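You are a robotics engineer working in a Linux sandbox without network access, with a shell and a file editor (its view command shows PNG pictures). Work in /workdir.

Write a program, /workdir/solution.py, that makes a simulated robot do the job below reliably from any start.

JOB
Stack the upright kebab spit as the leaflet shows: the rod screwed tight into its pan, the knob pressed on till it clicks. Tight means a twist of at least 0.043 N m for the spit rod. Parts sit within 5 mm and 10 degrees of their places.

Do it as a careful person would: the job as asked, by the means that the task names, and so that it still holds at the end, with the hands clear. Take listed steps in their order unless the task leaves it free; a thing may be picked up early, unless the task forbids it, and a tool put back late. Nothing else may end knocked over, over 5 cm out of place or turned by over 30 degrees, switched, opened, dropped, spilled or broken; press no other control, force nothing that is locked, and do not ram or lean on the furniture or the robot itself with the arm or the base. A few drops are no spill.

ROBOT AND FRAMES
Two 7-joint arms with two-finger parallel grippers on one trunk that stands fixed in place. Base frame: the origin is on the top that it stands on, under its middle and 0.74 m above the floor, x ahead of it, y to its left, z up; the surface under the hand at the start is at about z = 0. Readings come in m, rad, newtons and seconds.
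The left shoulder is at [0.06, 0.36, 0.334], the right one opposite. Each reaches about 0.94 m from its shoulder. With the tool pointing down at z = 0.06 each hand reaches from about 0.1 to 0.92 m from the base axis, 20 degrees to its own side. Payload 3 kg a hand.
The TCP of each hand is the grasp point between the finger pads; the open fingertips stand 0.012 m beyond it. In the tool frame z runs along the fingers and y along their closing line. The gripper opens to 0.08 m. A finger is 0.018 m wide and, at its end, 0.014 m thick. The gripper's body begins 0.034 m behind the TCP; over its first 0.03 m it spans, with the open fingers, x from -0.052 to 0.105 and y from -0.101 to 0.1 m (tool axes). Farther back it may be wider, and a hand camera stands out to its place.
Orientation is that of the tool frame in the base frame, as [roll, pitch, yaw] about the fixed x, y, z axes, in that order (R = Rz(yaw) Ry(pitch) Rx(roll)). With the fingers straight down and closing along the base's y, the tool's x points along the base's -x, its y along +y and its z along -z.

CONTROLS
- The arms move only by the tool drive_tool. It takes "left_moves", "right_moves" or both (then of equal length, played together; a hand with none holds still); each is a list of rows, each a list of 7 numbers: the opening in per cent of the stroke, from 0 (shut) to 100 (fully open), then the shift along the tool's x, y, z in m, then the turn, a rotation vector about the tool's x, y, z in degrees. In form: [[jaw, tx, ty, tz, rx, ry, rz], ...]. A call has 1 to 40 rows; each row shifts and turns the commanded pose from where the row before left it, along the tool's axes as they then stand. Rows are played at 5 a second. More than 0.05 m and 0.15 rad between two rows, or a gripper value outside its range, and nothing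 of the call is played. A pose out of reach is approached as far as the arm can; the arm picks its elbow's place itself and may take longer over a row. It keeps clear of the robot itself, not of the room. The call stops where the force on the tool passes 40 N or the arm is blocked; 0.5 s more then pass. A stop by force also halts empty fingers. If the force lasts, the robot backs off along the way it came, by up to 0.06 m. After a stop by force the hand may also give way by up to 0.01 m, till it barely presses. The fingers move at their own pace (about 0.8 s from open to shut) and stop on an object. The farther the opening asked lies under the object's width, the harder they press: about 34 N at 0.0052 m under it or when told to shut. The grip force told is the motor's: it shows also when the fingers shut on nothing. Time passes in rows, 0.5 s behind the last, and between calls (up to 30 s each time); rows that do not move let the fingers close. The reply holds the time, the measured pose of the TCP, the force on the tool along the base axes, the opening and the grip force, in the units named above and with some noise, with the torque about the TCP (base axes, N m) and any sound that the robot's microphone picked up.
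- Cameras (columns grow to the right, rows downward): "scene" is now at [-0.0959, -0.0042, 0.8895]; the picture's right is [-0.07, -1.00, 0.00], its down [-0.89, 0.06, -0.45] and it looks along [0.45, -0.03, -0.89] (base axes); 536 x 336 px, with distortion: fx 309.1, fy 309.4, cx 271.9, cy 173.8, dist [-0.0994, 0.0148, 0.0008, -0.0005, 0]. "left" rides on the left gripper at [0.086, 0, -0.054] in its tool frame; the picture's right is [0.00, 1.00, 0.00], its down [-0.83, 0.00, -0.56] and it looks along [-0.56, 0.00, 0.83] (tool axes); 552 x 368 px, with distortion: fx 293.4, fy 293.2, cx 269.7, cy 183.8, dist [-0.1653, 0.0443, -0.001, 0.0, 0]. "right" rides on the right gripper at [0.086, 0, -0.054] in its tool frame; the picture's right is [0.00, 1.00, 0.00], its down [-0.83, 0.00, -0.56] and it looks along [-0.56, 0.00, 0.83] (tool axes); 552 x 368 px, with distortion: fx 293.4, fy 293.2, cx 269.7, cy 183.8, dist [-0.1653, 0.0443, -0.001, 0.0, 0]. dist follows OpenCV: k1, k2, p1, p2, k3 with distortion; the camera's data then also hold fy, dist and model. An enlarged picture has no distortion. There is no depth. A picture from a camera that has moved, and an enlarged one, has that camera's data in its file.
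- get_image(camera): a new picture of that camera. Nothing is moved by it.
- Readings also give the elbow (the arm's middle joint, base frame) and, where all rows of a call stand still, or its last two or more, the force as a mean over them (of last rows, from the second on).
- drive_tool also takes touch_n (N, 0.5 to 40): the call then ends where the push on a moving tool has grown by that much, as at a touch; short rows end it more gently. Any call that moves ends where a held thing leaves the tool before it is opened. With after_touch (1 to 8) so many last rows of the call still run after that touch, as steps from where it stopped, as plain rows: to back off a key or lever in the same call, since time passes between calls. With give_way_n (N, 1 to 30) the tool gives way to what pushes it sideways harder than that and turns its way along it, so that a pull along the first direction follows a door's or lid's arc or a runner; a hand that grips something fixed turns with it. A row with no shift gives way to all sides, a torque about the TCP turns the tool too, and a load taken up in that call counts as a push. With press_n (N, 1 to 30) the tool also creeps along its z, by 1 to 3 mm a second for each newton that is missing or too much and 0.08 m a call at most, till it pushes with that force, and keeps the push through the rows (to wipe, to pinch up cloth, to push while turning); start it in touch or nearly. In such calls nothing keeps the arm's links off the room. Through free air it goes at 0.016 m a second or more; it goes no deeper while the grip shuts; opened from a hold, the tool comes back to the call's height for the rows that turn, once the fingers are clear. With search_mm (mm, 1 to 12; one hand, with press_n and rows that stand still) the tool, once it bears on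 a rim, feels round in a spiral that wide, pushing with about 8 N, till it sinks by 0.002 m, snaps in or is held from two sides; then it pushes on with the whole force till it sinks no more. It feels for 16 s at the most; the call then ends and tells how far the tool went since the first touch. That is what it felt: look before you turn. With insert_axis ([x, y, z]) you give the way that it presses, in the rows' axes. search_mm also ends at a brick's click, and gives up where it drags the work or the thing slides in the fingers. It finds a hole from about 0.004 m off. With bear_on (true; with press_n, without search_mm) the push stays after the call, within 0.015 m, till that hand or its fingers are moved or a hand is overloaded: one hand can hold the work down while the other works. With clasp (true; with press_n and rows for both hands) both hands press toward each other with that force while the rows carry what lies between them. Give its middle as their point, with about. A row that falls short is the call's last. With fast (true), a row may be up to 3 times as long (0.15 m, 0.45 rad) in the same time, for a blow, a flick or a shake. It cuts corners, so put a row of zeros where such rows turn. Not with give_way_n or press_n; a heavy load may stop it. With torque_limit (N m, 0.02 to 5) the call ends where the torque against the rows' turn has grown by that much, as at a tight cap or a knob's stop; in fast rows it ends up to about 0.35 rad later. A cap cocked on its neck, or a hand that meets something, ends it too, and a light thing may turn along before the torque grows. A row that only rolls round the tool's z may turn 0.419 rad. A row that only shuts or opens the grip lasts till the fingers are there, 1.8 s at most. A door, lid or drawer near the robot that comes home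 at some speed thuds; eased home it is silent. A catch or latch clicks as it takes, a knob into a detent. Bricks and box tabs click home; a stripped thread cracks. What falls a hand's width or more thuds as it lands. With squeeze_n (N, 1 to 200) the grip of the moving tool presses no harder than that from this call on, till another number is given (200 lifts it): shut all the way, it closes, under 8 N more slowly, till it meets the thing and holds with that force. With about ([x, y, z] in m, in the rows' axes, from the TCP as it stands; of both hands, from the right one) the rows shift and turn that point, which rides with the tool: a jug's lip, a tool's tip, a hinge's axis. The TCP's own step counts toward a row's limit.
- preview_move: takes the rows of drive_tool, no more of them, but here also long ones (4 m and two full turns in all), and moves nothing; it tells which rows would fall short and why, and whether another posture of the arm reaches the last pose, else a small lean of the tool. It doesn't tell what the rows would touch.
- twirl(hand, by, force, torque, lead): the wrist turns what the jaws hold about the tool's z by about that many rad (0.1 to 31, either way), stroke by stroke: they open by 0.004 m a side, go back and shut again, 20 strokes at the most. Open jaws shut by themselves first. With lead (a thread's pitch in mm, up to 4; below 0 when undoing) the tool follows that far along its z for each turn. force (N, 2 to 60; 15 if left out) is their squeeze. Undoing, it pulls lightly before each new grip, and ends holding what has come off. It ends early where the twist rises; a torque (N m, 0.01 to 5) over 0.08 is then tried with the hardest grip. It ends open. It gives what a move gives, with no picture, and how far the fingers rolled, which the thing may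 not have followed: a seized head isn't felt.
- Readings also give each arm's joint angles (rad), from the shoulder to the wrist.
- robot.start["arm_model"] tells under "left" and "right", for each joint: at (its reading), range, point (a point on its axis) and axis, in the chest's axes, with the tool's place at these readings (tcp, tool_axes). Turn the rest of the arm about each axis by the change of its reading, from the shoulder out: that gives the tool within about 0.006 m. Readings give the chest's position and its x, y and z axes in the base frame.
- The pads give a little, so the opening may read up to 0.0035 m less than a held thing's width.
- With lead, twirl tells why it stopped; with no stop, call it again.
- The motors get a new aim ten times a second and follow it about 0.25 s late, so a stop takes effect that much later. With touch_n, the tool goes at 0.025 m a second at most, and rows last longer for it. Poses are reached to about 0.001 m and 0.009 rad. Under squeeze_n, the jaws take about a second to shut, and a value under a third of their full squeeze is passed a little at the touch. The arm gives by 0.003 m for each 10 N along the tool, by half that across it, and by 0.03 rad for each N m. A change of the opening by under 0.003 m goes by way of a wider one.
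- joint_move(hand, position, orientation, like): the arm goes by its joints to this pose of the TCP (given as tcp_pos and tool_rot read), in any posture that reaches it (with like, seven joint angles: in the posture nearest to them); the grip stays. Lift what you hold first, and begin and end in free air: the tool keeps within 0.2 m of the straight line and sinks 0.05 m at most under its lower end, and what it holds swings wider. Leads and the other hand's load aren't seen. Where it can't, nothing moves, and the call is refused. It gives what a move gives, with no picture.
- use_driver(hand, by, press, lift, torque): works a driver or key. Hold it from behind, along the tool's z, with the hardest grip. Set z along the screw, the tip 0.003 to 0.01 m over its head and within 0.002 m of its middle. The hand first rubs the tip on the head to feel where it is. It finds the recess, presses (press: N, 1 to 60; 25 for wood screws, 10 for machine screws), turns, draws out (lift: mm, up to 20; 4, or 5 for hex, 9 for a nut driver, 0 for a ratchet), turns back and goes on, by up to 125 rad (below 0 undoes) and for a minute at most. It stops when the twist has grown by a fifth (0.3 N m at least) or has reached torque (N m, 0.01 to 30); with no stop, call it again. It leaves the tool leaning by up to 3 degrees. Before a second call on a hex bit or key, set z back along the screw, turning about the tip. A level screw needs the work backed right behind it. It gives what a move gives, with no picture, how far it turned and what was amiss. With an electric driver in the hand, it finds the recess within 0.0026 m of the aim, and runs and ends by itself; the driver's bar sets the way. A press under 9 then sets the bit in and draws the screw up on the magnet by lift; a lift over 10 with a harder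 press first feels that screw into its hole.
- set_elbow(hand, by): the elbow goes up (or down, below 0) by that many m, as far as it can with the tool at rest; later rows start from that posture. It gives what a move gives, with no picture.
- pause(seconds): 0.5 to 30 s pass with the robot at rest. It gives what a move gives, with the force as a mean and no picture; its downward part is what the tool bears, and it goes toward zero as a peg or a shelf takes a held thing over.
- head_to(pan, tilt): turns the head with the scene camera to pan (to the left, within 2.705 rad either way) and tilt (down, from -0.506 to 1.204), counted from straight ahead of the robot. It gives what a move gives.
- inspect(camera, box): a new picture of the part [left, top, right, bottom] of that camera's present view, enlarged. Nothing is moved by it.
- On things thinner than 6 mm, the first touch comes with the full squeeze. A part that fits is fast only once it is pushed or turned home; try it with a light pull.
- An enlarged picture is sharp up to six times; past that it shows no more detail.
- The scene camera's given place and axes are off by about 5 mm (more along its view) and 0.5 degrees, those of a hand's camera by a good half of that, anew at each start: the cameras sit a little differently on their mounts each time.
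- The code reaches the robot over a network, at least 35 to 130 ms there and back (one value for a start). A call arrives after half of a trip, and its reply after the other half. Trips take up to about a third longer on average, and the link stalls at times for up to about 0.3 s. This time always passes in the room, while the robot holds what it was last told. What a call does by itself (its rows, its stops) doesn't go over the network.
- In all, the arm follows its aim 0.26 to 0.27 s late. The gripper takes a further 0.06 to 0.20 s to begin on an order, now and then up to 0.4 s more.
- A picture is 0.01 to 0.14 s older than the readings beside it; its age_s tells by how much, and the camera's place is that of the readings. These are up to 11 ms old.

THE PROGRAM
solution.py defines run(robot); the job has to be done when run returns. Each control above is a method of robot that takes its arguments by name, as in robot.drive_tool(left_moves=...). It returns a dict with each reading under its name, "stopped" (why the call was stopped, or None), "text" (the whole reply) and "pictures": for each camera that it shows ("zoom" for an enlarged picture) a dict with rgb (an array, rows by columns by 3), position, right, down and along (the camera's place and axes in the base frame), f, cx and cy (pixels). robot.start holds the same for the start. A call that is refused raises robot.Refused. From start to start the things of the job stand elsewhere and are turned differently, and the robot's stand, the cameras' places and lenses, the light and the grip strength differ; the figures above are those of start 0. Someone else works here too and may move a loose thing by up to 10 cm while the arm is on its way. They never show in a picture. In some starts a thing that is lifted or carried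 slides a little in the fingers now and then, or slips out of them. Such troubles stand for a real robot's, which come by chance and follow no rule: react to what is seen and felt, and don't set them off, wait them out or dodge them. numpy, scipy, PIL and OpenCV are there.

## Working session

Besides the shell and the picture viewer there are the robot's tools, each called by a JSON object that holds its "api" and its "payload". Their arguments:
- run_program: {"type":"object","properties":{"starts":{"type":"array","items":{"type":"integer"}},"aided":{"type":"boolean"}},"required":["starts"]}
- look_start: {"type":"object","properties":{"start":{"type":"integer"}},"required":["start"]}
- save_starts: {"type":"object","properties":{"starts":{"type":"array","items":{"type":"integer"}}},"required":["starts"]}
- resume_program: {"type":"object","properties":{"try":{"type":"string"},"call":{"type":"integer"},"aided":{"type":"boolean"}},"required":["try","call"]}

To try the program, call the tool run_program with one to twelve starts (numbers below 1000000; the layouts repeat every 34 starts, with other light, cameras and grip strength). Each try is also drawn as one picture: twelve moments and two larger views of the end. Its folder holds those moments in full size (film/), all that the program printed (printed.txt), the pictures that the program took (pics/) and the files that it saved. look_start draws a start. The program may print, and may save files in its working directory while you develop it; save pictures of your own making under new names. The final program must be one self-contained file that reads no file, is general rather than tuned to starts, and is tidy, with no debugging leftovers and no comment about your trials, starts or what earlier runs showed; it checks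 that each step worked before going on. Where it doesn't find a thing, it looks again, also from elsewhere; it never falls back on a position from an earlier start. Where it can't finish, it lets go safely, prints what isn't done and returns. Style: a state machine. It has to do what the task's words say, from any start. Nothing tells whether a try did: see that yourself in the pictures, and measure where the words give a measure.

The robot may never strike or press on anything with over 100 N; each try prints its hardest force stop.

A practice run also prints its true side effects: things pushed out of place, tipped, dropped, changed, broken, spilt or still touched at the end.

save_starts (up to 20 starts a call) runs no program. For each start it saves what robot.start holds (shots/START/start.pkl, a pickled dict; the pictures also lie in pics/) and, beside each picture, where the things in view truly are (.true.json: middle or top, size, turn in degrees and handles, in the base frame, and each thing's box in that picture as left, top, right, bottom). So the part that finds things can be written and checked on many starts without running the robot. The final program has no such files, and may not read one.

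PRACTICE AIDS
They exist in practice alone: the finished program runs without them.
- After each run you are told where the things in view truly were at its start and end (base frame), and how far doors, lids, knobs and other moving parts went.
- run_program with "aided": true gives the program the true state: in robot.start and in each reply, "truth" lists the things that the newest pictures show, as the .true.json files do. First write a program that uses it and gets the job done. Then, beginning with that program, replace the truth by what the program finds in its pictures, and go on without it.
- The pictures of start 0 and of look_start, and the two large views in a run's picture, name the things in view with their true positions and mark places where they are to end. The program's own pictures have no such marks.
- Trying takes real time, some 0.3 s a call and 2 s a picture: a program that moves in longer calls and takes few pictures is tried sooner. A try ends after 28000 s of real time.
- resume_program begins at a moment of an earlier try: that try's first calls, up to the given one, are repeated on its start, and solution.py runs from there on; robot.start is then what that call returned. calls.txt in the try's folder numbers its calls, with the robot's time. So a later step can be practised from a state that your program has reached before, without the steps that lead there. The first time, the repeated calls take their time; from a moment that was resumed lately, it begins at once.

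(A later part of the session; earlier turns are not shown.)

```bash
cd /workdir && cat src/c_*.py src/d_see.py
```

```text
# ---------------------------------------------------------------- arms and room

UPPER_ARM = np.array([0.0825, 0.0, 0.316])
FOREARM = np.array([-0.0825, 0.0, 0.384])
WRIST_TO_TCP = np.array([-0.088, 0.0, 0.207])
REST = np.array([0.0, -0.55, 0.0, 1.5, 0.0, 1.3, 0.0])
STROKE = 0.08
FINGERTIP = 0.012
PALM = 0.034
COLUMN = 0.107

# Balls (x, y, z, radius) that cover each link, from the foot to the hand, in the link's own frame.
LINK_BALLS = [
    [(-0.09, 0, -0.28, 0.085), (-0.01, 0, -0.27, 0.08)],
    [(0, -0.074, 0, 0.056), (0, -0.03, 0, 0.058), (0, -0.03, -0.065, 0.058), (0, 0, -0.12, 0.058),
     (0, 0, -0.18, 0.058)],
    [(0, 0.03, 0, 0.058), (0, 0.074, 0, 0.056), (0, 0.03, 0.065, 0.058), (0, 0, 0.12, 0.058), (0, 0, 0.17, 0.058)],
    [(0, 0, 0.215, 0.058), (0.02, 0.015, 0.26, 0.058), (0.0825, 0.06, 0.316, 0.054), (0.0825, 0.02, 0.316, 0.056)],
    [(0, -0.02, 0, 0.056), (0, -0.06, 0, 0.054), (-0.06, -0.015, 0.055, 0.058), (-0.0825, 0, 0.1, 0.058),
     (-0.0825, 0, 0.159, 0.056)],
    [(0, 0.04, -0.18, 0.048), (0, 0.075, -0.125, 0.04), (0, 0.088, -0.065, 0.04), (0, 0.035, 0, 0.054),
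     (0, 0.08, 0, 0.052)],
    [(0, -0.01, 0, 0.05), (-0.088, 0, -0.035, 0.048), (-0.088, 0, 0.015, 0.048), (-0.04, 0, -0.02, 0.05)],
    [(0, 0, -0.135, 0.047), (0.088, 0, -0.064, 0.025), (0.055, 0, -0.09, 0.022), (-0.032, 0, -0.064, 0.022)]
    + [(0, y, z, r) for y in (-0.078, -0.04, 0, 0.04, 0.078) for z, r in ((-0.058, 0.025), (-0.088, 0.031))],
]
FLANGE_BALLS = [(0, y, -0.125, 0.03) for y in (-0.06, 0.06)]
FINGER_BALLS = [(0, y, z, 0.014) for y in (-0.047, 0, 0.047) for z in (0, -0.022)]
# Balls that cover the head's mast: its foot, the plate above that, the head and the pole.
MAST_BALLS = np.array([(0, 0, 0.022, 0.056), (0.059, -0.011, 0.099, 0.021), (0.059, 0.011, 0.099, 0.021),
                       (0.03, 0, 0.099, 0.03), (-0.055, 0, 0.105, 0.045), (-0.12, 0, 0.9, 0.11)]
                      + [(-0.13 * s, 0, 0.09 + 0.72 * s, 0.036) for s in np.linspace(0, 1, 15)])


class Chain:
    """Kinematics of one arm. Every method takes arrays of postures."""

    def __init__(self, model, chest):
        self.signs = np.where(np.arange(7) % 2, 1.0, np.sign(model["axis"][0][2]))
        self.shoulder = np.add(chest, model["point"][0])
        self.low, self.high = np.array(model["range"]).T

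    def frames(self, q):
        q = np.asarray(q, float) * self.signs
        rots = [np.broadcast_to(np.eye(3), q.shape[:-1] + (3, 3))]
        for i, axis in enumerate("zyzyzyz"):
            rots.append(rots[-1] @ turn(axis, q[..., i]))
        elbow = self.shoulder + rots[3] @ UPPER_ARM
        wrist = elbow + rots[4] @ FOREARM
        shoulder = np.broadcast_to(self.shoulder, elbow.shape)
        return [shoulder] * 4 + [elbow, wrist, wrist, wrist + rots[6] @ WRIST_TO_TCP], rots

    def pose(self, q):
        origins, rots = self.frames(q)
        return origins[7], rots[7]

    def balls(self, q, extra=()):
        """Centres, radii and link numbers of the arm's balls; the extra ones ride on the tool as link 8."""
        origins, rots = self.frames(q)
        groups = [np.reshape(g, (-1, 4)) for g in LINK_BALLS + [FLANGE_BALLS + list(extra)]]
        centres = [o[..., None, :] + g[:, :3] @ transposed(r)
                   for o, r, g in zip(origins + origins[7:], rots + rots[7:], groups)]
        links = np.repeat(np.arange(9), [len(g) for g in groups])
        return np.concatenate(centres, -2), np.concatenate(groups)[:, 3], links

    def solve(self, position, rotation, q7, branch):
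        """Postures for tool poses, given the last joint and one of four branches; NaN where there is none."""
        q7 = q7 * self.signs[6]
        r6 = rotation @ turn("z", -q7)
        wrist = position - self.shoulder - r6 @ WRIST_TO_TCP
        a, b = np.linalg.norm(UPPER_ARM), np.linalg.norm(FOREARM)
        straight = math.atan2(UPPER_ARM[0], UPPER_ARM[2]) - math.atan2(FOREARM[0], FOREARM[2])
        with np.errstate(invalid="ignore"):
            q4 = straight + np.arccos(((wrist ** 2).sum(-1) - a * a - b * b) / (2 * a * b))
            v4 = -(turn("y", -q4) @ UPPER_ARM + FOREARM)
            v6 = -apply(transposed(r6), wrist)
            q5 = np.arcsin(-v6[..., 1] / v4[..., 0])
        q5 = np.where(branch % 2, np.sign(q5) * np.pi - q5, q5)
        q6 = np.arctan2(v4[..., 0] * np.cos(q5), v4[..., 2]) - np.arctan2(v6[..., 0], v6[..., 2])
        q6 = (q6 + 1.5) % (2 * np.pi) - 1.5
        r3 = r6 @ turn("y", -q6) @ turn("z", -q5) @ turn("y", -q4)
        sign = np.where(branch // 2, -1.0, 1.0)
        q1 = np.arctan2(sign * r3[..., 1, 2], sign * r3[..., 0, 2])
        q2 = sign * np.arccos(np.clip(r3[..., 2, 2], -1, 1))
        q3 = np.arctan2(sign * r3[..., 2, 1], -sign * r3[..., 2, 0])
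        return np.stack(np.broadcast_arrays(q1, q2, q3, q4, q5, q6, q7), -1) * self.signs

    def slack(self, q):
        """How far the joints are from their ends and the elbow from being stretched."""
        return np.nan_to_num(np.minimum(np.minimum(q - self.low, self.high - q).min(-1), (q[..., 3] - 0.6) / 2), nan=-1)

    def nearest(self, position, rotation, q):
        """The posture for a tool pose that lies nearest to q, or None."""
        q7 = q[6] + np.linspace(-0.6, 0.6, 81)
        options = self.solve(position, rotation, q7[:, None], np.arange(4)).reshape(-1, 7)
        options = options[self.slack(options) > 0.04]
        if not len(options):
            return None
        return options[np.argmin(np.linalg.norm(options - q, axis=1) + 0.02 / self.slack(options))]


def ball_gap(centres, radii, other_centres, other_radii):
    """The least distance between two sets of balls."""
    squares = ((centres ** 2).sum(-1)[..., None] + (other_centres ** 2).sum(-1)[..., None, :]
               - 2 * centres @ transposed(other_centres))
    return (np.sqrt(np.maximum(squares, 0)) - radii[:, None] - other_radii).min((-1, -2))


class Room:
    """What the arms have to keep clear of. The defaults are the narrowest room, for use before the survey."""
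    SILL = 0.03
    LEAFLET_DEPTH, LEAFLET_HEIGHT = 0.2, 0.27
    LEAFLET_FACE = unit(np.array([-0.265, 0.0, 0.14]))

    def __init__(self, side_wall=0.52, back_wall=0.7, leaflet_front=0.47, leaflet_sides=(-0.3, 0.4)):
        self.side_wall, self.back_wall = side_wall, back_wall
        self.leaflet_front, self.leaflet_sides = leaflet_front, leaflet_sides

    def to_leaflet(self, x, y, z):
        ahead = x - self.leaflet_front
        return np.max([ahead * self.LEAFLET_FACE[0] + z * self.LEAFLET_FACE[2], z - self.LEAFLET_HEIGHT,
                       self.leaflet_sides[0] - y, y - self.leaflet_sides[1], ahead - self.LEAFLET_DEPTH], 0)

    def hides(self, eye, points):
        """Which points lie in or behind the leaflet or a wall."""
        rays = points + np.linspace(0, 0.3, 7)[:, None, None, None] * unit(eye - points)
        return ((self.to_leaflet(*np.moveaxis(rays, -1, 0)).min(0) < 0.004)
                | (points[..., 0] > self.back_wall) | (points[..., 1] > self.side_wall))

    def gap(self, centres, radii, links, posts):
        """The least distance from the arm's balls to the walls, the leaflet, the table and the posts on it."""
        x, y, z = np.moveaxis(centres, -1, 0)
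        sill = self.SILL * np.clip((z + radii - 0.1) / 0.05, 0, 1) * np.clip((0.32 - z + radii) / 0.05, 0, 1)
        gaps = [self.side_wall - sill - y, self.back_wall - sill - x, self.to_leaflet(x, y, z),
                z - np.where(links >= 7, 0.014, 0.06)]
        for px, py, radius, top in posts:
            gaps.append(np.hypot(np.maximum(np.hypot(x - px, y - py) - radius, 0), np.maximum(z - top, 0)))
        return np.where(links >= 3, np.min(gaps, 0) - radii, np.inf).min(-1)


class Planner:
    """Chooses postures and paths for one arm among upright posts (x, y, radius, top) and the other arm's balls."""
    TIGHT, ROOMY = 0.006, (0.03, 0.018, 0.01)

    def __init__(self, chain, room, posts, other_balls):
        self.chain, self.room, self.posts = chain, room, posts
        self.fixed = (np.concatenate([other_balls[0], MAST_BALLS[:, :3]]),
                      np.concatenate([other_balls[1] + 0.012, MAST_BALLS[:, 3] + 0.003]))
        self.random = np.random.default_rng(0)

    def gap(self, centres, radii, links):
        """The least distance from balls of this arm to the room, the mast, the other arm and both arms' columns."""
        moving = links >= 2
        gaps = [self.room.gap(centres, radii, links, self.posts),
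                ball_gap(centres[..., moving, :], radii[moving], *self.fixed)]
        for side, first_link in ((1, 5), (-1, 3)):
            offset = centres - self.chain.shoulder * [1, side, 1]
            to_column = np.hypot(np.hypot(offset[..., 0], offset[..., 1]), np.maximum(offset[..., 2] + 0.03, 0))
            gaps.append((to_column - radii - COLUMN)[..., (links >= first_link) & (links < 8)].min(-1))
        return np.min(gaps, 0)

    def clearance(self, q, extra=()):
        centres, radii, links = self.chain.balls(q, extra)
        gap = self.gap(centres, radii, links)
        for outer, inner in ((links >= 6, links <= 2), (links == 5, links <= 1), (links >= 7, np.isin(links, (3, 4)))):
            own = ball_gap(centres[..., outer, :], radii[outer], centres[..., inner, :], radii[inner])
            gap = np.minimum(gap, 2 * (own - 0.012))
        return gap

    def postures(self, positions, rotations, costs, near, extra=(), pull=0.25):
        """Yields (cost, pose number, posture) for the tool poses given, the best first, one posture for each pose."""
        hand = np.array(LINK_BALLS[7] + FLANGE_BALLS + list(extra))
        links = np.where(np.arange(len(hand)) < len(LINK_BALLS[7]), 7, 8)
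        room = self.gap(positions[:, None] + hand[:, :3] @ transposed(rotations), hand[:, 3], links)
        number = np.flatnonzero((room > self.TIGHT) & np.isfinite(costs))
        q7 = np.arange(self.chain.low[6] + 0.1, self.chain.high[6] - 0.1, 0.1)
        q = self.chain.solve(positions[number, None, None], rotations[number, None, None], q7[:, None], np.arange(4))
        number, q = np.repeat(number, 4 * len(q7)), q.reshape(-1, 7)
        usable = self.chain.slack(q) > 0.06
        q, number = q[usable], number[usable]
        cost = (costs[number] + 0.1 / self.chain.slack(q) + 0.35 * q[:, 4] ** 2 + 0.2 * q[:, 2] ** 2
                + pull * np.linalg.norm(q - near, axis=1))
        order = np.argsort(cost + 0.02 / np.minimum(room[number], 0.06))
        seen = set()
        for first in range(0, len(order), 1000):
            batch = order[first:first + 1000]
            gap = self.clearance(q[batch], extra)
            batch, gap = batch[gap > self.TIGHT], gap[gap > self.TIGHT]
            total = cost[batch] + 0.02 / np.minimum(gap, 0.06)
            for i in np.argsort(total):
                if number[batch[i]] not in seen:
                    seen.add(number[batch[i]])
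                    yield total[i], number[batch[i]], q[batch[i]]

    def follow(self, q, shift, extra=()):
        """The posture that a straight shift of the tool leads to from q, or None if the way is not clear."""
        position, rotation = self.chain.pose(q)
        steps = math.ceil(np.linalg.norm(shift) / 0.015)
        for i in range(1, steps + 1):
            after = self.chain.nearest(position + shift * i / steps, rotation, q)
            if after is None or np.abs(after - q).max() > 0.3 or self.clearance(after, extra) < self.TIGHT:
                return None
            q = after
        return q

    def path(self, start, goal, extra=()):
        """Postures that lead from start to goal in straight joint moves, with as much room as can be had; or None."""
        for roomy in self.ROOMY:
            routes = list(itertools.islice(self.routes(start, goal, extra, roomy), 6))
            if routes:
                return self.in_legs(min(routes, key=lambda r: (np.linalg.norm(np.diff(r, axis=0), axis=1) + 0.3).sum()))
        return None

    def routes(self, start, goal, extra, roomy):
        """Yields routes that keep that much room, except near their ends. Grows a tree from either end."""
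        ends = np.array([start, goal])
        end_gaps = self.clearance(ends, extra) - 0.004

        def advance(a, b):
            q = np.linspace(a, b, 2 + int(np.abs(b - a).max() / 0.04))
            needed = (end_gaps + 0.03 * np.linalg.norm(q[:, None] - ends, axis=-1)).min(-1)
            blocked = np.flatnonzero(self.clearance(q, extra) < np.minimum(needed, roomy))
            return q[blocked[0] * 2 // 3] if len(blocked) else b

        def grow(tree, aim):
            route = min(tree, key=lambda r: np.abs(r[-1] - aim).sum())
            tree.append(route + [advance(route[-1], aim)])
            return tree[-1]

        def shortened(route):
            if len(route) < 3:
                return route
            far = next(k for k in range(len(route) - 1, 0, -1) if k == 1 or advance(route[0], route[k]) is route[k])
            return route[:1] + shortened(route[far:])

        if advance(start, goal) is goal:
            yield [start, goal]
            return
        trees = [[start]], [[goal]]
        for i in range(900):
            aim = self.random.dirichlet([1, 1, 0.5]) @ [start, goal, REST]
            aim = np.clip(aim + self.random.normal(0, 0.2 + i / 900, 7), self.chain.low + 0.1, self.chain.high - 0.1)
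            aim[3] = max(aim[3], 0.8)
            one = grow(trees[i % 2], aim)
            other = grow(trees[1 - i % 2], one[-1])
            if other[-1] is one[-1]:
                yield shortened((one + other[-2::-1])[::-1 if i % 2 else 1])

    def in_legs(self, route):
        """Cuts a route into legs along which the tool stays near a straight line."""
        legs = []
        for a, b in zip(route, route[1:]):
            places = self.chain.pose(np.linspace(a, b, 9))[0]
            bow = np.linalg.norm(places - np.linspace(places[0], places[-1], 9), axis=1).max()
            sink = min(places[0, 2], places[-1, 2]) - places[:, 2].min()
            split = bow > 0.08 or sink > 0.02 or np.abs(b - a).max() > 2.0
            legs += self.in_legs([a, (a + b) / 2, b]) if split else [b]
        return legs


# ---------------------------------------------------------------- finding things

CELL = 0.002
WORK_AREA = np.array([[0.0, -0.54], [0.7, 0.64]])
LEAFLET_WIDTH = 0.42


def tile_boxes(view):
    """Boxes of a third of the picture's width that together cover the working area."""
    corners = view.project(np.array([[x, y, 0.0] for x in (0.0, 0.3, 0.68) for y in (-0.5, 0.0, 0.58)]))
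    low, high = np.maximum(corners.min(0), 0), np.minimum(corners.max(0), view.size)
    size = view.size // 3
    starts = [np.linspace(a, b - s, math.ceil((b - a - 6) / (s - 6))).astype(int) for a, b, s in zip(low, high, size)]
    return [[int(u), int(v), int(u + size[0]), int(v + size[1])] for u in starts[0] for v in starts[1]]


class Map:
    """A level piece of the room as some views show it, seen from above."""

    def __init__(self, views, low, high, height, hides=None):
        xs, ys = (np.arange(a, b, CELL) for a, b in zip(low, high))
        self.points = np.stack(np.meshgrid(xs, ys, [height], indexing="ij"), -1)[:, :, 0]
        colours, count = 0, 0
        for view in views:
            pixels = view.project(self.points)
            colours, count = colours + view.sample(pixels) * view.inside(pixels)[..., None], count + view.inside(pixels)
        self.colours = colours / np.maximum(count, 1)[..., None]
        self.seen = count > 0
        if hides:
            self.seen &= ~hides(views[0].position, self.points)

    def paint(self, kind):
        return (paint(kind, self.colours) * self.seen).astype(np.float32)

    def share(self, kind, inner, outer):
        """For each place, how much of a ring round it has that kind's colour."""
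        reach = math.ceil(outer / CELL)
        ring = within(CELL * np.hypot(*np.mgrid[-reach:reach + 1, -reach:reach + 1]), inner, outer, CELL)
        return cv2.filter2D(self.paint(kind), -1, ring / ring.sum(), borderType=cv2.BORDER_CONSTANT)

    def blobs(self, kind, least):
        """(score, x, y) of the places where that kind's colour fills a disc of its size and no more, the best first."""
        radius = SHAPES[kind][0]
        score = self.share(kind, 0.007 if kind in SLICES else -1, radius - 0.001)
        score -= 2 * self.share(kind, radius + 0.01, radius + 0.022)
        if f"{kind} skin" in PAINTS:
            score *= 0.4 + 0.8 * np.minimum(self.share(f"{kind} skin", radius - 0.006, radius + 0.008) / 0.08, 1)
        if kind == "tomato":
            score -= 0.6 * self.share("patty", 0.007, radius - 0.003)
        found = []
        while score.max() > least:
            best = np.unravel_index(score.argmax(), score.shape)
            found.append((float(score[best]), *self.points[best][:2]))
            score[np.linalg.norm(self.points - self.points[best], axis=-1) < 1.6 * radius] = 0
        return found

    def bare_places(self):
        """Places a few centimetres apart, and how much of the ground round each is bare table."""
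        return self.points[::20, ::20].reshape(-1, 3), self.share("table", -1, 0.07)[::20, ::20].ravel()

    def find_rod(self):
        """(score, rod) for the clearest grey line of the rod's length that is lighter than both its sides."""
        grey, steel = cv2.blur(self.colours.min(-1).astype(np.float32), (2, 2)), self.paint("rod")
        cells = CELL * np.moveaxis(np.mgrid[-55:56, -55:56], 0, -1)
        found = []
        for yaw in np.radians(np.arange(0, 180, 4)):
            frame = turn("z", yaw) @ turn("y", np.pi / 2)
            aside = np.round(0.009 / CELL * frame[:2, 1]).astype(int)
            ridge = steel * stands_out(grey, np.roll(grey, aside, (0, 1)), np.roll(grey, -aside, (0, 1)))
            along, line = np.abs(cells @ frame[:2, 2]), np.abs(cells @ frame[:2, 1]) < 0.0016
            on, beyond = line & (along < 0.052), line & (along > 0.085) & (along < 0.11)
            score = cv2.filter2D(ridge, -1, on / on.sum() - beyond / beyond.sum())
            middle = self.points[np.unravel_index(score.argmax(), score.shape)]
            found.append((float(score.max()), Part("rod", middle, frame)))
        return max(found, key=lambda f: f[0])


def read_room(view):
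    """The walls, where the table's colour ends, and the leaflet, a band of paper with table before and beside it."""
    plan = Map([view], (0.2, -0.6), (0.9, 0.9), 0.0)
    xs, ys = plan.points[:, 0, 0], plan.points[0, :, 1]
    table = cv2.blur(plan.paint("table"), (3, 3))
    side_wall = ys[np.flatnonzero(table.mean(0) > 0.2)[-1]]
    back_wall = xs[np.flatnonzero(table.mean(1) > 0.1)[-1]]
    ahead, aside = CELL * np.mgrid[-25:26, -125:126]
    sheet = (ahead >= 0) & (np.abs(aside) < LEAFLET_WIDTH / 2)
    before = (ahead < 0) & (ahead > -0.015) & (np.abs(aside) < LEAFLET_WIDTH / 2)
    beside = (ahead >= 0) & (ahead < 0.02) & (np.abs(aside) > LEAFLET_WIDTH / 2) & (np.abs(aside) < 0.23)
    pattern = 2 * sheet / sheet.sum() - before / before.sum() - beside / beside.sum()
    score = cv2.filter2D(plan.paint("paper") - table, -1, pattern)
    score[(xs < 0.4) | (xs > back_wall - 0.12)] = -9
    front, middle, _ = plan.points[np.unravel_index(score.argmax(), score.shape)]
    return Room(side_wall - 0.008, back_wall - 0.008, front - 0.008,
                (middle - LEAFLET_WIDTH / 2 - 0.008, middle + LEAFLET_WIDTH / 2 + 0.008))


def find_things(views, hides, kinds, area=WORK_AREA, least=0.4):
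    """The things of those kinds that the views show, the clearest first, each with its score."""
    plan = Map(views, *area, 0.014, hides)
    things = []
    blobs = [(*blob, kind) for kind in kinds for blob in plan.blobs(kind, least)]
    for score, x, y, kind in sorted(blobs, reverse=True):
        part = Part.standing(kind, (x, y), BOARD_TOP / 2 * (kind in SLICES))
        if all(part.distance(other) > 0.7 * (part.radius + other.radius) for _, other in things):
            things.append((score, part))
    return things
```

```bash
cd /workdir && cat src/d_shape.py src/e_arm.py
```

```text
# ---------------------------------------------------------------- fitting outlines

def slice_outline(kind, face):
    """The edges of a slice with a bulging side and a flat face of that radius."""
    radius, height = SHAPES[kind]
    return {"silhouette": [(height * (1 + s) / 2, radius + (face - radius) * s * s) for s in np.linspace(-1, 1, 5)],
            "line": [(height, face)], "hole": [(height - 0.0009, 0.0051)]}


# Each thing's edges: its silhouette, and circles that are a hole's rim or some other line.
# Each is the hull of a few rings (height, radius).
OUTLINES = {
    "pan": {"silhouette": [(0.018, 0.088)], "line": [(0.02, 0.024)], "hole": [(0.0189, 0.0033)]},
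    "holder": {"silhouette": [(0.0, 0.0424), (0.04, 0.0424)], "line": [(0.04, 0.0424)]},
    "knob": {"silhouette": [(0.0, 0.0126), (0.01, 0.0134), (0.02, 0.0128), (0.0267, 0.0117), (0.03, 0.0052)],
             "line": [(0.0267, 0.0115)]},
    "rod": {"line": [(0.012, 0.004), (0.12, 0.004)]},
    "patty": {"silhouette": [(0.0, 0.024), (0.005, 0.028), (0.013, 0.028), (0.018, 0.024)], "hole": [(0.0174, 0.0054)]},
    "onion": slice_outline("onion", 0.0262),
    "tomato": slice_outline("tomato", 0.026),
    "zucchini": slice_outline("zucchini", 0.0224),
    "lemon": slice_outline("lemon", 0.0238),
}
CONTRAST = np.array([[1 / 3, 2, 0], [1 / 3, -2, 2], [1 / 3, 0, -2]])
EDGE_NOISE = 0.0004
THREAD_MIDDLE, THREAD_RADIUS = 0.0055, 0.003
# The spread of a thing that can only slide on the table.
FLAT = [0.01, 0.01, 0, 0, 0, 0]
# How far from the outline its edges are looked for, in each round of a fit.
NARROW = (0.003, 0.002, 0.001, 0.001)
WIDE = (0.006, 0.004, 0.003, 0.002, 0.001)
WIDEST = (0.02, 0.014, 0.009, *WIDE, 0.001)


def hull_edge(view, part, rings, count):
    """Points round the hull of some rings as the view sees it, in the part's axes, and their normals in the picture."""
    angles = np.radians(np.arange(45, 405, 90 if part.kind == "holder" else 5))
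    points = np.array([(r * math.cos(a), r * math.sin(a), h) for h, r in rings for a in angles])
    pixels = view.project(part.place(points))
    hull = cv2.convexHull(pixels.astype(np.float32), returnPoints=False)[:, 0]
    hull = np.append(hull, hull[0])
    way = np.append(0, np.cumsum(np.linalg.norm(np.diff(pixels[hull], axis=0), axis=1)))
    stops = np.linspace(0, way[-1], count, endpoint=False)
    points = np.stack([np.interp(stops, way, c) for c in points[hull].T], -1)
    along = unit(np.diff(pixels[hull], axis=0))[np.searchsorted(way, stops, "right") - 1]
    return points, along[:, ::-1] * [1, -1]


class Edge:
    """One of a part's edges, as found near to where a view should show it."""

    def __init__(self, view, part, reach, sort):
        hole = sort == "hole"
        self.view, self.scale = view, abs(view.metres_per_pixel(part.centre))
        self.points, self.normals = hull_edge(view, part, OUTLINES[part.kind][sort], 24 if hole else 72)
        pixels = view.project(part.place(self.points))
        window = max(2, round(0.0015 / self.scale))
        span = math.ceil(2 * reach / self.scale) + 2 * window
        steps = np.arange(-span, span + 1)
        lines = pixels[:, None] + steps[:, None] * self.normals[:, None]
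        sideways = self.normals[:, None, ::-1] * [1, -1]
        colours = np.mean([view.sample(lines + k * sideways) for k in (-1.5, 0, 1.5)], 0)
        slopes = gaussian_filter1d(colours @ CONTRAST, 1.0, 1, order=1) / (colours.mean((1, 2))[:, None, None] + 10)
        slope = np.maximum(slopes[..., 0], 0) if hole else np.linalg.norm(slopes, axis=-1)
        strength = np.sqrt(slope)
        if sort == "silhouette":
            surfaces = [kind for kind in (part.kind, f"{part.kind} skin") if kind in PAINTS or kind == "pan"]
            own = uniform_filter1d(np.max([paint(kind, colours) for kind in surfaces], 0), 2 * window + 1, 1)
            strength *= np.clip(0.2 + np.roll(own, window + 1, 1) - np.roll(own, -window - 1, 1), 0.1, 1)
        peaks = (slope > np.roll(slope, 1, 1)) & (slope >= np.roll(slope, -1, 1)) & (np.abs(steps) <= span - 2 * window)
        score = strength * peaks * view.inside(lines) * np.exp(-0.5 * (steps * self.scale / reach) ** 2)
        rows, best = np.arange(len(pixels)), np.clip(score.argmax(1), 1, 2 * span - 1)
        before, at, after = (slope[rows, best + k] for k in (-1, 0, 1))
        fine = 0.5 * (before - after) / np.minimum(before + after - 2 * at, -1e-9)
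        self.found = pixels + (steps[best] + np.clip(fine, -1, 1))[:, None] * self.normals
        self.visible = view.inside(pixels)
        self.strength = strength[rows, best] * (score[rows, best] > 0) * self.visible
        self.weights = np.minimum(self.strength / 0.12, 1)

    def misses(self, part):
        """How far the part's edge lies outside of what was found, in metres."""
        return ((self.view.project(part.place(self.points)) - self.found) * self.normals).sum(1) * self.scale

    def residuals(self, part, noise):
        misses = self.misses(part) / noise
        return np.sign(misses) * np.sqrt(np.log1p(misses ** 2) * self.weights * 12 / len(misses))

    def support(self, part):
        """How well the picture bears the edge out, from 0 to 1."""
        near = np.exp(-0.5 * (self.misses(part) / (0.0009 if part.kind == "patty" else 0.0006)) ** 2)
        return float((np.tanh(self.strength / 0.2) * near).sum() / max(self.visible.sum(), len(near) / 2))


def fit(views, guess, spread, reaches=WIDE, axes=np.eye(3), sorts=None, mount_spread=None):
    """Fits a part's outline to the views. The spread tells how far it may be from the guess, along and about the axes.

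    With a mount spread the error of the camera's mount is fitted too. Returns the part and each view's support.
    """
    sorts = [sort for sort in OUTLINES[guess.kind] if not sorts or sort in sorts]
    spread = np.append(spread, mount_spread or np.zeros(6))
    free = np.flatnonzero(spread)
    values = np.zeros(12)

    def unpack(x):
        values[free] = x * spread[free]
        if mount_spread:
            for view in views:
                view.mount(values[6:].copy())
        return guess.moved((values[:6].reshape(2, 3) @ axes.T).ravel())

    def residuals(x):
        part = unpack(x)
        return np.concatenate([x] + [edge.residuals(part, max(reach / 3, EDGE_NOISE)) for edge in edges])

    x = np.zeros(len(free))
    for reach in reaches:
        part = unpack(x)
        used = sorts if reach <= NARROW[0] else sorts[:1]
        edges = [Edge(view, part, reach, sort) for sort in used for view in views]
        x = least_squares(residuals, x, max_nfev=12, ftol=1e-4).x
    part = unpack(x)
    return part, np.reshape([edge.support(part) for edge in edges], (-1, len(views))).mean(0)


def fit_pan(view, guess, sorts):
    """The pan, if the view shows it within a few centimetres of the guess."""
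    def refined(start):
        return fit([view], Part.standing("pan", start.centre), FLAT, NARROW + NARROW, sorts=sorts)

    best = refined(guess)
    for x, y in itertools.product((0, -0.02, 0.02), repeat=2):
        if best[1].mean() < 0.55:
            start = guess.moved(np.array([x, y, 0, 0, 0, 0]))
            best = best_fit([best, refined(fit([view], start, [0.01, 0.01, 0.004, 0, 0, 0], sorts=sorts)[0])])
    return best[0] if best[1].mean() > 0.4 else None


def best_fit(fits):
    return max(fits, key=lambda f: f[1].mean())


def fit_loose(views, guess):
    """Fits a thing that lies somewhere near the guess. Returns it and each view's support."""
    if guess.fallen_rod:
        return fit_fallen_rod(views, guess)
    if guess.standing_rod:
        holders = [Part.standing("holder", guess.centre, yaw=yaw) for yaw in (0, np.pi / 6, -np.pi / 6)]
        holder, support = best_fit(fit(views, g, [0.01, 0.01, 0, 0, 0, 0.3]) for g in holders)
        return Part.standing("rod", holder.centre, ROD_FOOT_IN_HOLDER), support
    part, support = fit_resting(views, guess)
    if support.mean() < 0.7:
        sight = views[0].position - guess.centre
        others = [Part(guess.kind, guess.centre + sight * lift / sight[2], guess.frame) for lift in (0.01, 0.02)]
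        if guess.kind == "knob":
            frames = turn("z", np.radians(np.arange(0, 360, 30))) @ turn("y", np.pi / 2)
            others += [Part("knob", guess.centre, frame) for frame in frames]
        other, other_support = best_fit(fit_resting(views, other) for other in others)
        if other_support.mean() > support.mean() + 0.08:
            part, support = other, other_support
    if part.kind == "knob" and part.fallen and sum(hole_at_top(view, part) for view in views) > 0:
        return fit_resting(views, Part("knob", part.centre, part.frame @ turn("x", np.pi)))
    return part, support


def hole_at_top(view, knob):
    """Above 0 where the view shows the knob's dark hole at its top or a blank foot, below 0 for the opposite."""
    facing = unit(view.position - knob.centre) @ knob.axis
    across = np.linspace(-0.005, 0.005, 11)
    end = np.stack(np.meshgrid(across, across, [knob.height * (facing > 0)]), -1)[:, :, 0]
    grey = view.sample(view.project(knob.place(end))).mean(-1)
    return facing ** 3 * (0.45 - grey.min() / np.median(grey))


def fit_resting(views, guess):
    """Fits place and tilt, and takes the thing for upright where a tilt is slight or explains nothing."""
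    if guess.fallen:
        return fit(views, guess, [0.01, 0.01, 0.006, 0.05, 0.05, 0.3])
    tilted = fit(views, guess, [0.01, 0.01, 0.006, 0.15, 0.15, 0])
    upright = fit(views, Part(guess.kind, tilted[0].centre, np.eye(3)), [0.002, 0.002, 0.004, 0, 0, 0], NARROW)
    slight = angle_between(tilted[0].axis, UP) < math.radians(15 if guess.kind == "knob" else 4.5)
    return upright if slight else best_fit([upright, tilted])


def fit_fallen_rod(views, guess):
    """Closes in on the light line that all views show near the guess. Its foot is the end with the dark thread."""
    def lightness(view, along, aside):
        across = unit(np.cross(axes, middles - view.position))
        return view.sample(view.project((middles + aside * across)[:, None] + axes[:, None] * along[:, None])).min(-1)

    def darkening(view, way):
        along = way * np.arange(0.046, 0.065, 0.0005)
        profile = np.mean([lightness(view, along, aside)[0] for aside in (-0.002, 0, 0.002)], 0)
        profile = np.log(uniform_filter1d(profile, 5) + 10)
        return (profile[:-7] - profile[7:]).max()

    random = np.random.default_rng(0)
    ends = np.array([guess.at(0), guess.at(guess.height)]) + random.normal(0, 0.015, (8000, 2, 3))
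    stops = np.linspace(-0.07, 0.07, 29)
    for blur in np.geomspace(0.005, 0.0005, 8):
        ends[..., 2] = np.maximum(ends[..., 2], 0.003)
        middles, axes = ends.mean(1), unit(ends[:, 1] - ends[:, 0])
        support = np.array([stands_out(*(lightness(view, stops, aside) for aside in (0, -0.006, 0.006))).mean(1)
                            for view in views])
        best = np.argsort(8 * middles[:, 2] - support.sum(0))[:60]
        ends = random.choice(ends[best], 3000) + random.normal(0, blur, (3000, 2, 3))
    middles, axes = middles[best].mean(0, keepdims=True), unit(axes[best].mean(0, keepdims=True))
    way = min((1, -1), key=lambda way: sum(darkening(view, way) for view in views))
    return Part("rod", middles[0], swing(UP, way * axes[0])), support[:, best].mean(1)


def fit_held(view, grasped):
    """The thing between the fingers: as it was grasped, unless it has clearly slid or tipped. None if it is unseen."""
    axes = view.tool[1]
    part, (support,) = fit([view], grasped, [0.002, 0.001, 0.002, 0.08, 0.08, 0], NARROW, axes)
    best = (support + 0.05, part)
    for slide, sink, tip in itertools.product((-0.007, 0, 0.007), (-0.005, 0, 0.005), (-0.3, 0, 0.3)):
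        guess = grasped.moved(np.append(axes @ [slide, 0, sink], axes[:, 1] * tip))
        part, (support,) = fit([view], guess, [0.004, 0.002, 0.004, 0.15, 0.2, 0], axes=axes)
        best = max(best, (support - 3 * np.linalg.norm(part.centre - grasped.centre), part), key=lambda f: f[0])
    return best[1] if best[0] > 0.4 else None


def fit_on_spit(view, kind, pan, lowest):
    """The thing that the view shows on the spit with its foot at that height or above, or None."""
    angles = np.radians(np.arange(0, 360, 10))
    face = np.array([[(r * math.cos(a), r * math.sin(a), SHAPES[kind][1]) for a in angles]
                     for r in (0.012, 0.016, 0.02)])
    best = (0.6 if kind == "rod" else 0.52, None)
    for foot in np.arange(lowest, SPIT_TOP + 0.004, 1 if kind == "rod" else 0.007):
        guess = Part.standing(kind, pan.centre, foot)
        tilt = 0.05 if foot == lowest else 0.15
        spread = [0.001, 0.001, 0.003, tilt, tilt, 0]
        part, (support,) = fit([view], guess, spread, NARROW, sorts=("silhouette", "line"))
        if kind == "tomato":
            support *= 1 - paint("patty", view.sample(view.project(part.place(face)))).mean()
        best = max(best, (support - 0.08 * (foot > lowest), part), key=lambda f: f[0])
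    return best[1]


def find_thread(view, foot, reach):
    """The middle of the rod's bright thread, seen against the dark pan within reach of its foot, or None."""
    across = np.arange(-reach - 0.012, reach + 0.012, 0.0002)
    offsets = np.stack(np.meshgrid(across, across), -1)
    points = foot + offsets @ view.axes[:2]
    grey = view.sample(view.project(points)).mean(-1)
    ground = cv2.morphologyEx(grey, cv2.MORPH_OPEN, np.ones((45, 45), np.uint8))
    shaft = np.roll(cv2.dilate(grey, np.ones((3, 3), np.uint8)), -35, 0)
    shine = (grey - np.maximum(np.maximum(ground, shaft), np.median(grey))) / (np.median(grey) + 20)
    blob = cv2.blur(np.clip(shine, 0, 0.8), (15, 25)) * (np.linalg.norm(offsets, axis=-1) < reach)
    if blob.max() < 0.15:
        return None
    near = np.linalg.norm(offsets - offsets[np.unravel_index(blob.argmax(), blob.shape)], axis=-1) < 0.005
    return np.average(points[near], 0, np.clip(shine[near] - 0.2, 1e-6, 0.3))


def fit_held_rod(view, rod, fingers, reach):
    """Swings a held rod about the fingers till its thread lies where the view shows it. None if it shows none."""
    pivot = rod.abreast(fingers)
    thread = find_thread(view, rod.at(0), reach)
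    if thread is None:
        return None
    ray = unit(thread - view.position)
    for _ in range(3):
        seen_at = rod.at(THREAD_MIDDLE - THREAD_RADIUS / math.tan(max(angle_between(ray, -rod.axis), 0.3)))
        hit = view.position + ray * ((seen_at - view.position) @ rod.axis) / (ray @ rod.axis)
        rod = rod.swung(pivot, unit(pivot - hit))
    return rod


# ---------------------------------------------------------------- the robot

class Link:
    """Calls the robot, and keeps its latest readings and the last sound that it heard."""

    def __init__(self, robot):
        self.robot, self.readings, self.sound = robot, dict(robot.start), None

    def call(self, control, **arguments):
        try:
            reply = getattr(self.robot, control)(**arguments)
        except self.robot.Refused as refusal:
            raise Retry(f"{control} was refused: {refusal}") from None
        self.readings.update(reply)
        self.sound = ([self.sound] + re.findall(r"\w+", str(reply.get("heard") or "")))[-1]
        return reply


class Arm:
    """One arm with its gripper and its camera."""

    def __init__(self, link, name):
        self.link, self.name = link, name
        self.chain = Chain(link.readings["arm_model"][name], link.readings["chest position"])
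        picture = link.readings["pictures"][name]
        self.lens = View(picture, white_balance(picture), self.pose)
        self.mount_error, self.calibrated = np.zeros(6), False
        self.jaw = 100.0

    def read(self, what):
        return np.array(self.link.readings[f"{self.name}_{what}"], float)

    @property
    def pose(self):
        return self.read("tcp_pos"), Rotation.from_euler("xyz", self.read("tool_rot")).as_matrix()

    @property
    def posture(self):
        return self.read("joint angles")

    def camera(self):
        """The camera's place and line of sight in the tool's axes."""
        position, rotation = self.lens.tool
        return rotation.T @ (self.lens.position - position), rotation.T @ self.lens.axes[2]

    def drive(self, steps, **options):
        rows = [[self.jaw, *map(float, step)] for step in steps]
        return self.link.call("drive_tool", **{f"{self.name}_moves": rows}, **options)

    def move(self, position, rotation=None, step=0.015, **options):
        """Moves the tool along a straight line. Tells whether something stopped it."""
        start, frame = self.pose
        spin = Rotation.from_matrix(frame.T @ (frame if rotation is None else rotation)).as_rotvec()
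        count = min(38, 1 + int(max(np.linalg.norm(position - start) / step, np.linalg.norm(spin) / 0.08)))
        frames = frame @ Rotation.from_rotvec(np.outer(np.arange(count) / count, spin)).as_matrix()
        steps = [[*(f.T @ (position - start) / count), *np.degrees(spin / count)] for f in frames]
        return self.drive(steps + [np.zeros(6)] * 2, **options)["stopped"]

    def shift(self, offset, **options):
        return self.move(self.pose[0] + offset, **options)

    def go(self, q, splits=3):
        """Moves by the joints. Where the robot refuses, goes by halves, and drives the last short stretch."""
        position, rotation = self.chain.pose(q)
        try:
            return self.link.call("joint_move", hand=self.name, position=position.tolist(), like=q.tolist(),
                                  orientation=Rotation.from_matrix(rotation).as_euler("xyz").tolist())["stopped"]
        except Retry:
            if np.abs(q - self.posture).max() < 0.4:
                return self.move(position, rotation)
            if not splits:
                raise
        return self.go((q + self.posture) / 2, splits - 1) or self.go(q, splits - 1)

    def open(self, width=STROKE):
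        self.jaw = 100 * min(width / STROKE, 1.0)
        self.drive([np.zeros(6)])

    def shut(self, force):
        self.jaw = 0.0
        self.drive([np.zeros(6)], squeeze_n=force)

    def holds(self, part):
        return self.jaw == 0 and 1.7 * part.radius - 0.002 < self.read("width") < 2 * part.radius + 0.003

    def look(self, point=None, radius=None):
        """A picture from the hand camera: enlarged round a point, or else the whole view."""
        if point is None:
            picture = self.link.call("get_image", camera=self.name)["pictures"][self.name]
            return View(picture, self.lens.gains, self.pose, self.mount_error)
        (position, rotation), (first_position, first_rotation) = self.pose, self.lens.tool
        point = first_position + first_rotation @ rotation.T @ (point - position)
        half = self.lens.size * min(radius / abs(self.lens.metres_per_pixel(point)) / self.lens.size[1], 0.5)
        middle = np.clip(self.lens.project(point), half, self.lens.size - half)
        box = [int(v) for v in (*(middle - half), *(middle + half))]
        picture = self.link.call("inspect", camera=self.name, box=box)["pictures"]["zoom"]
        return View(picture, self.lens.gains, self.pose, self.mount_error)
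```

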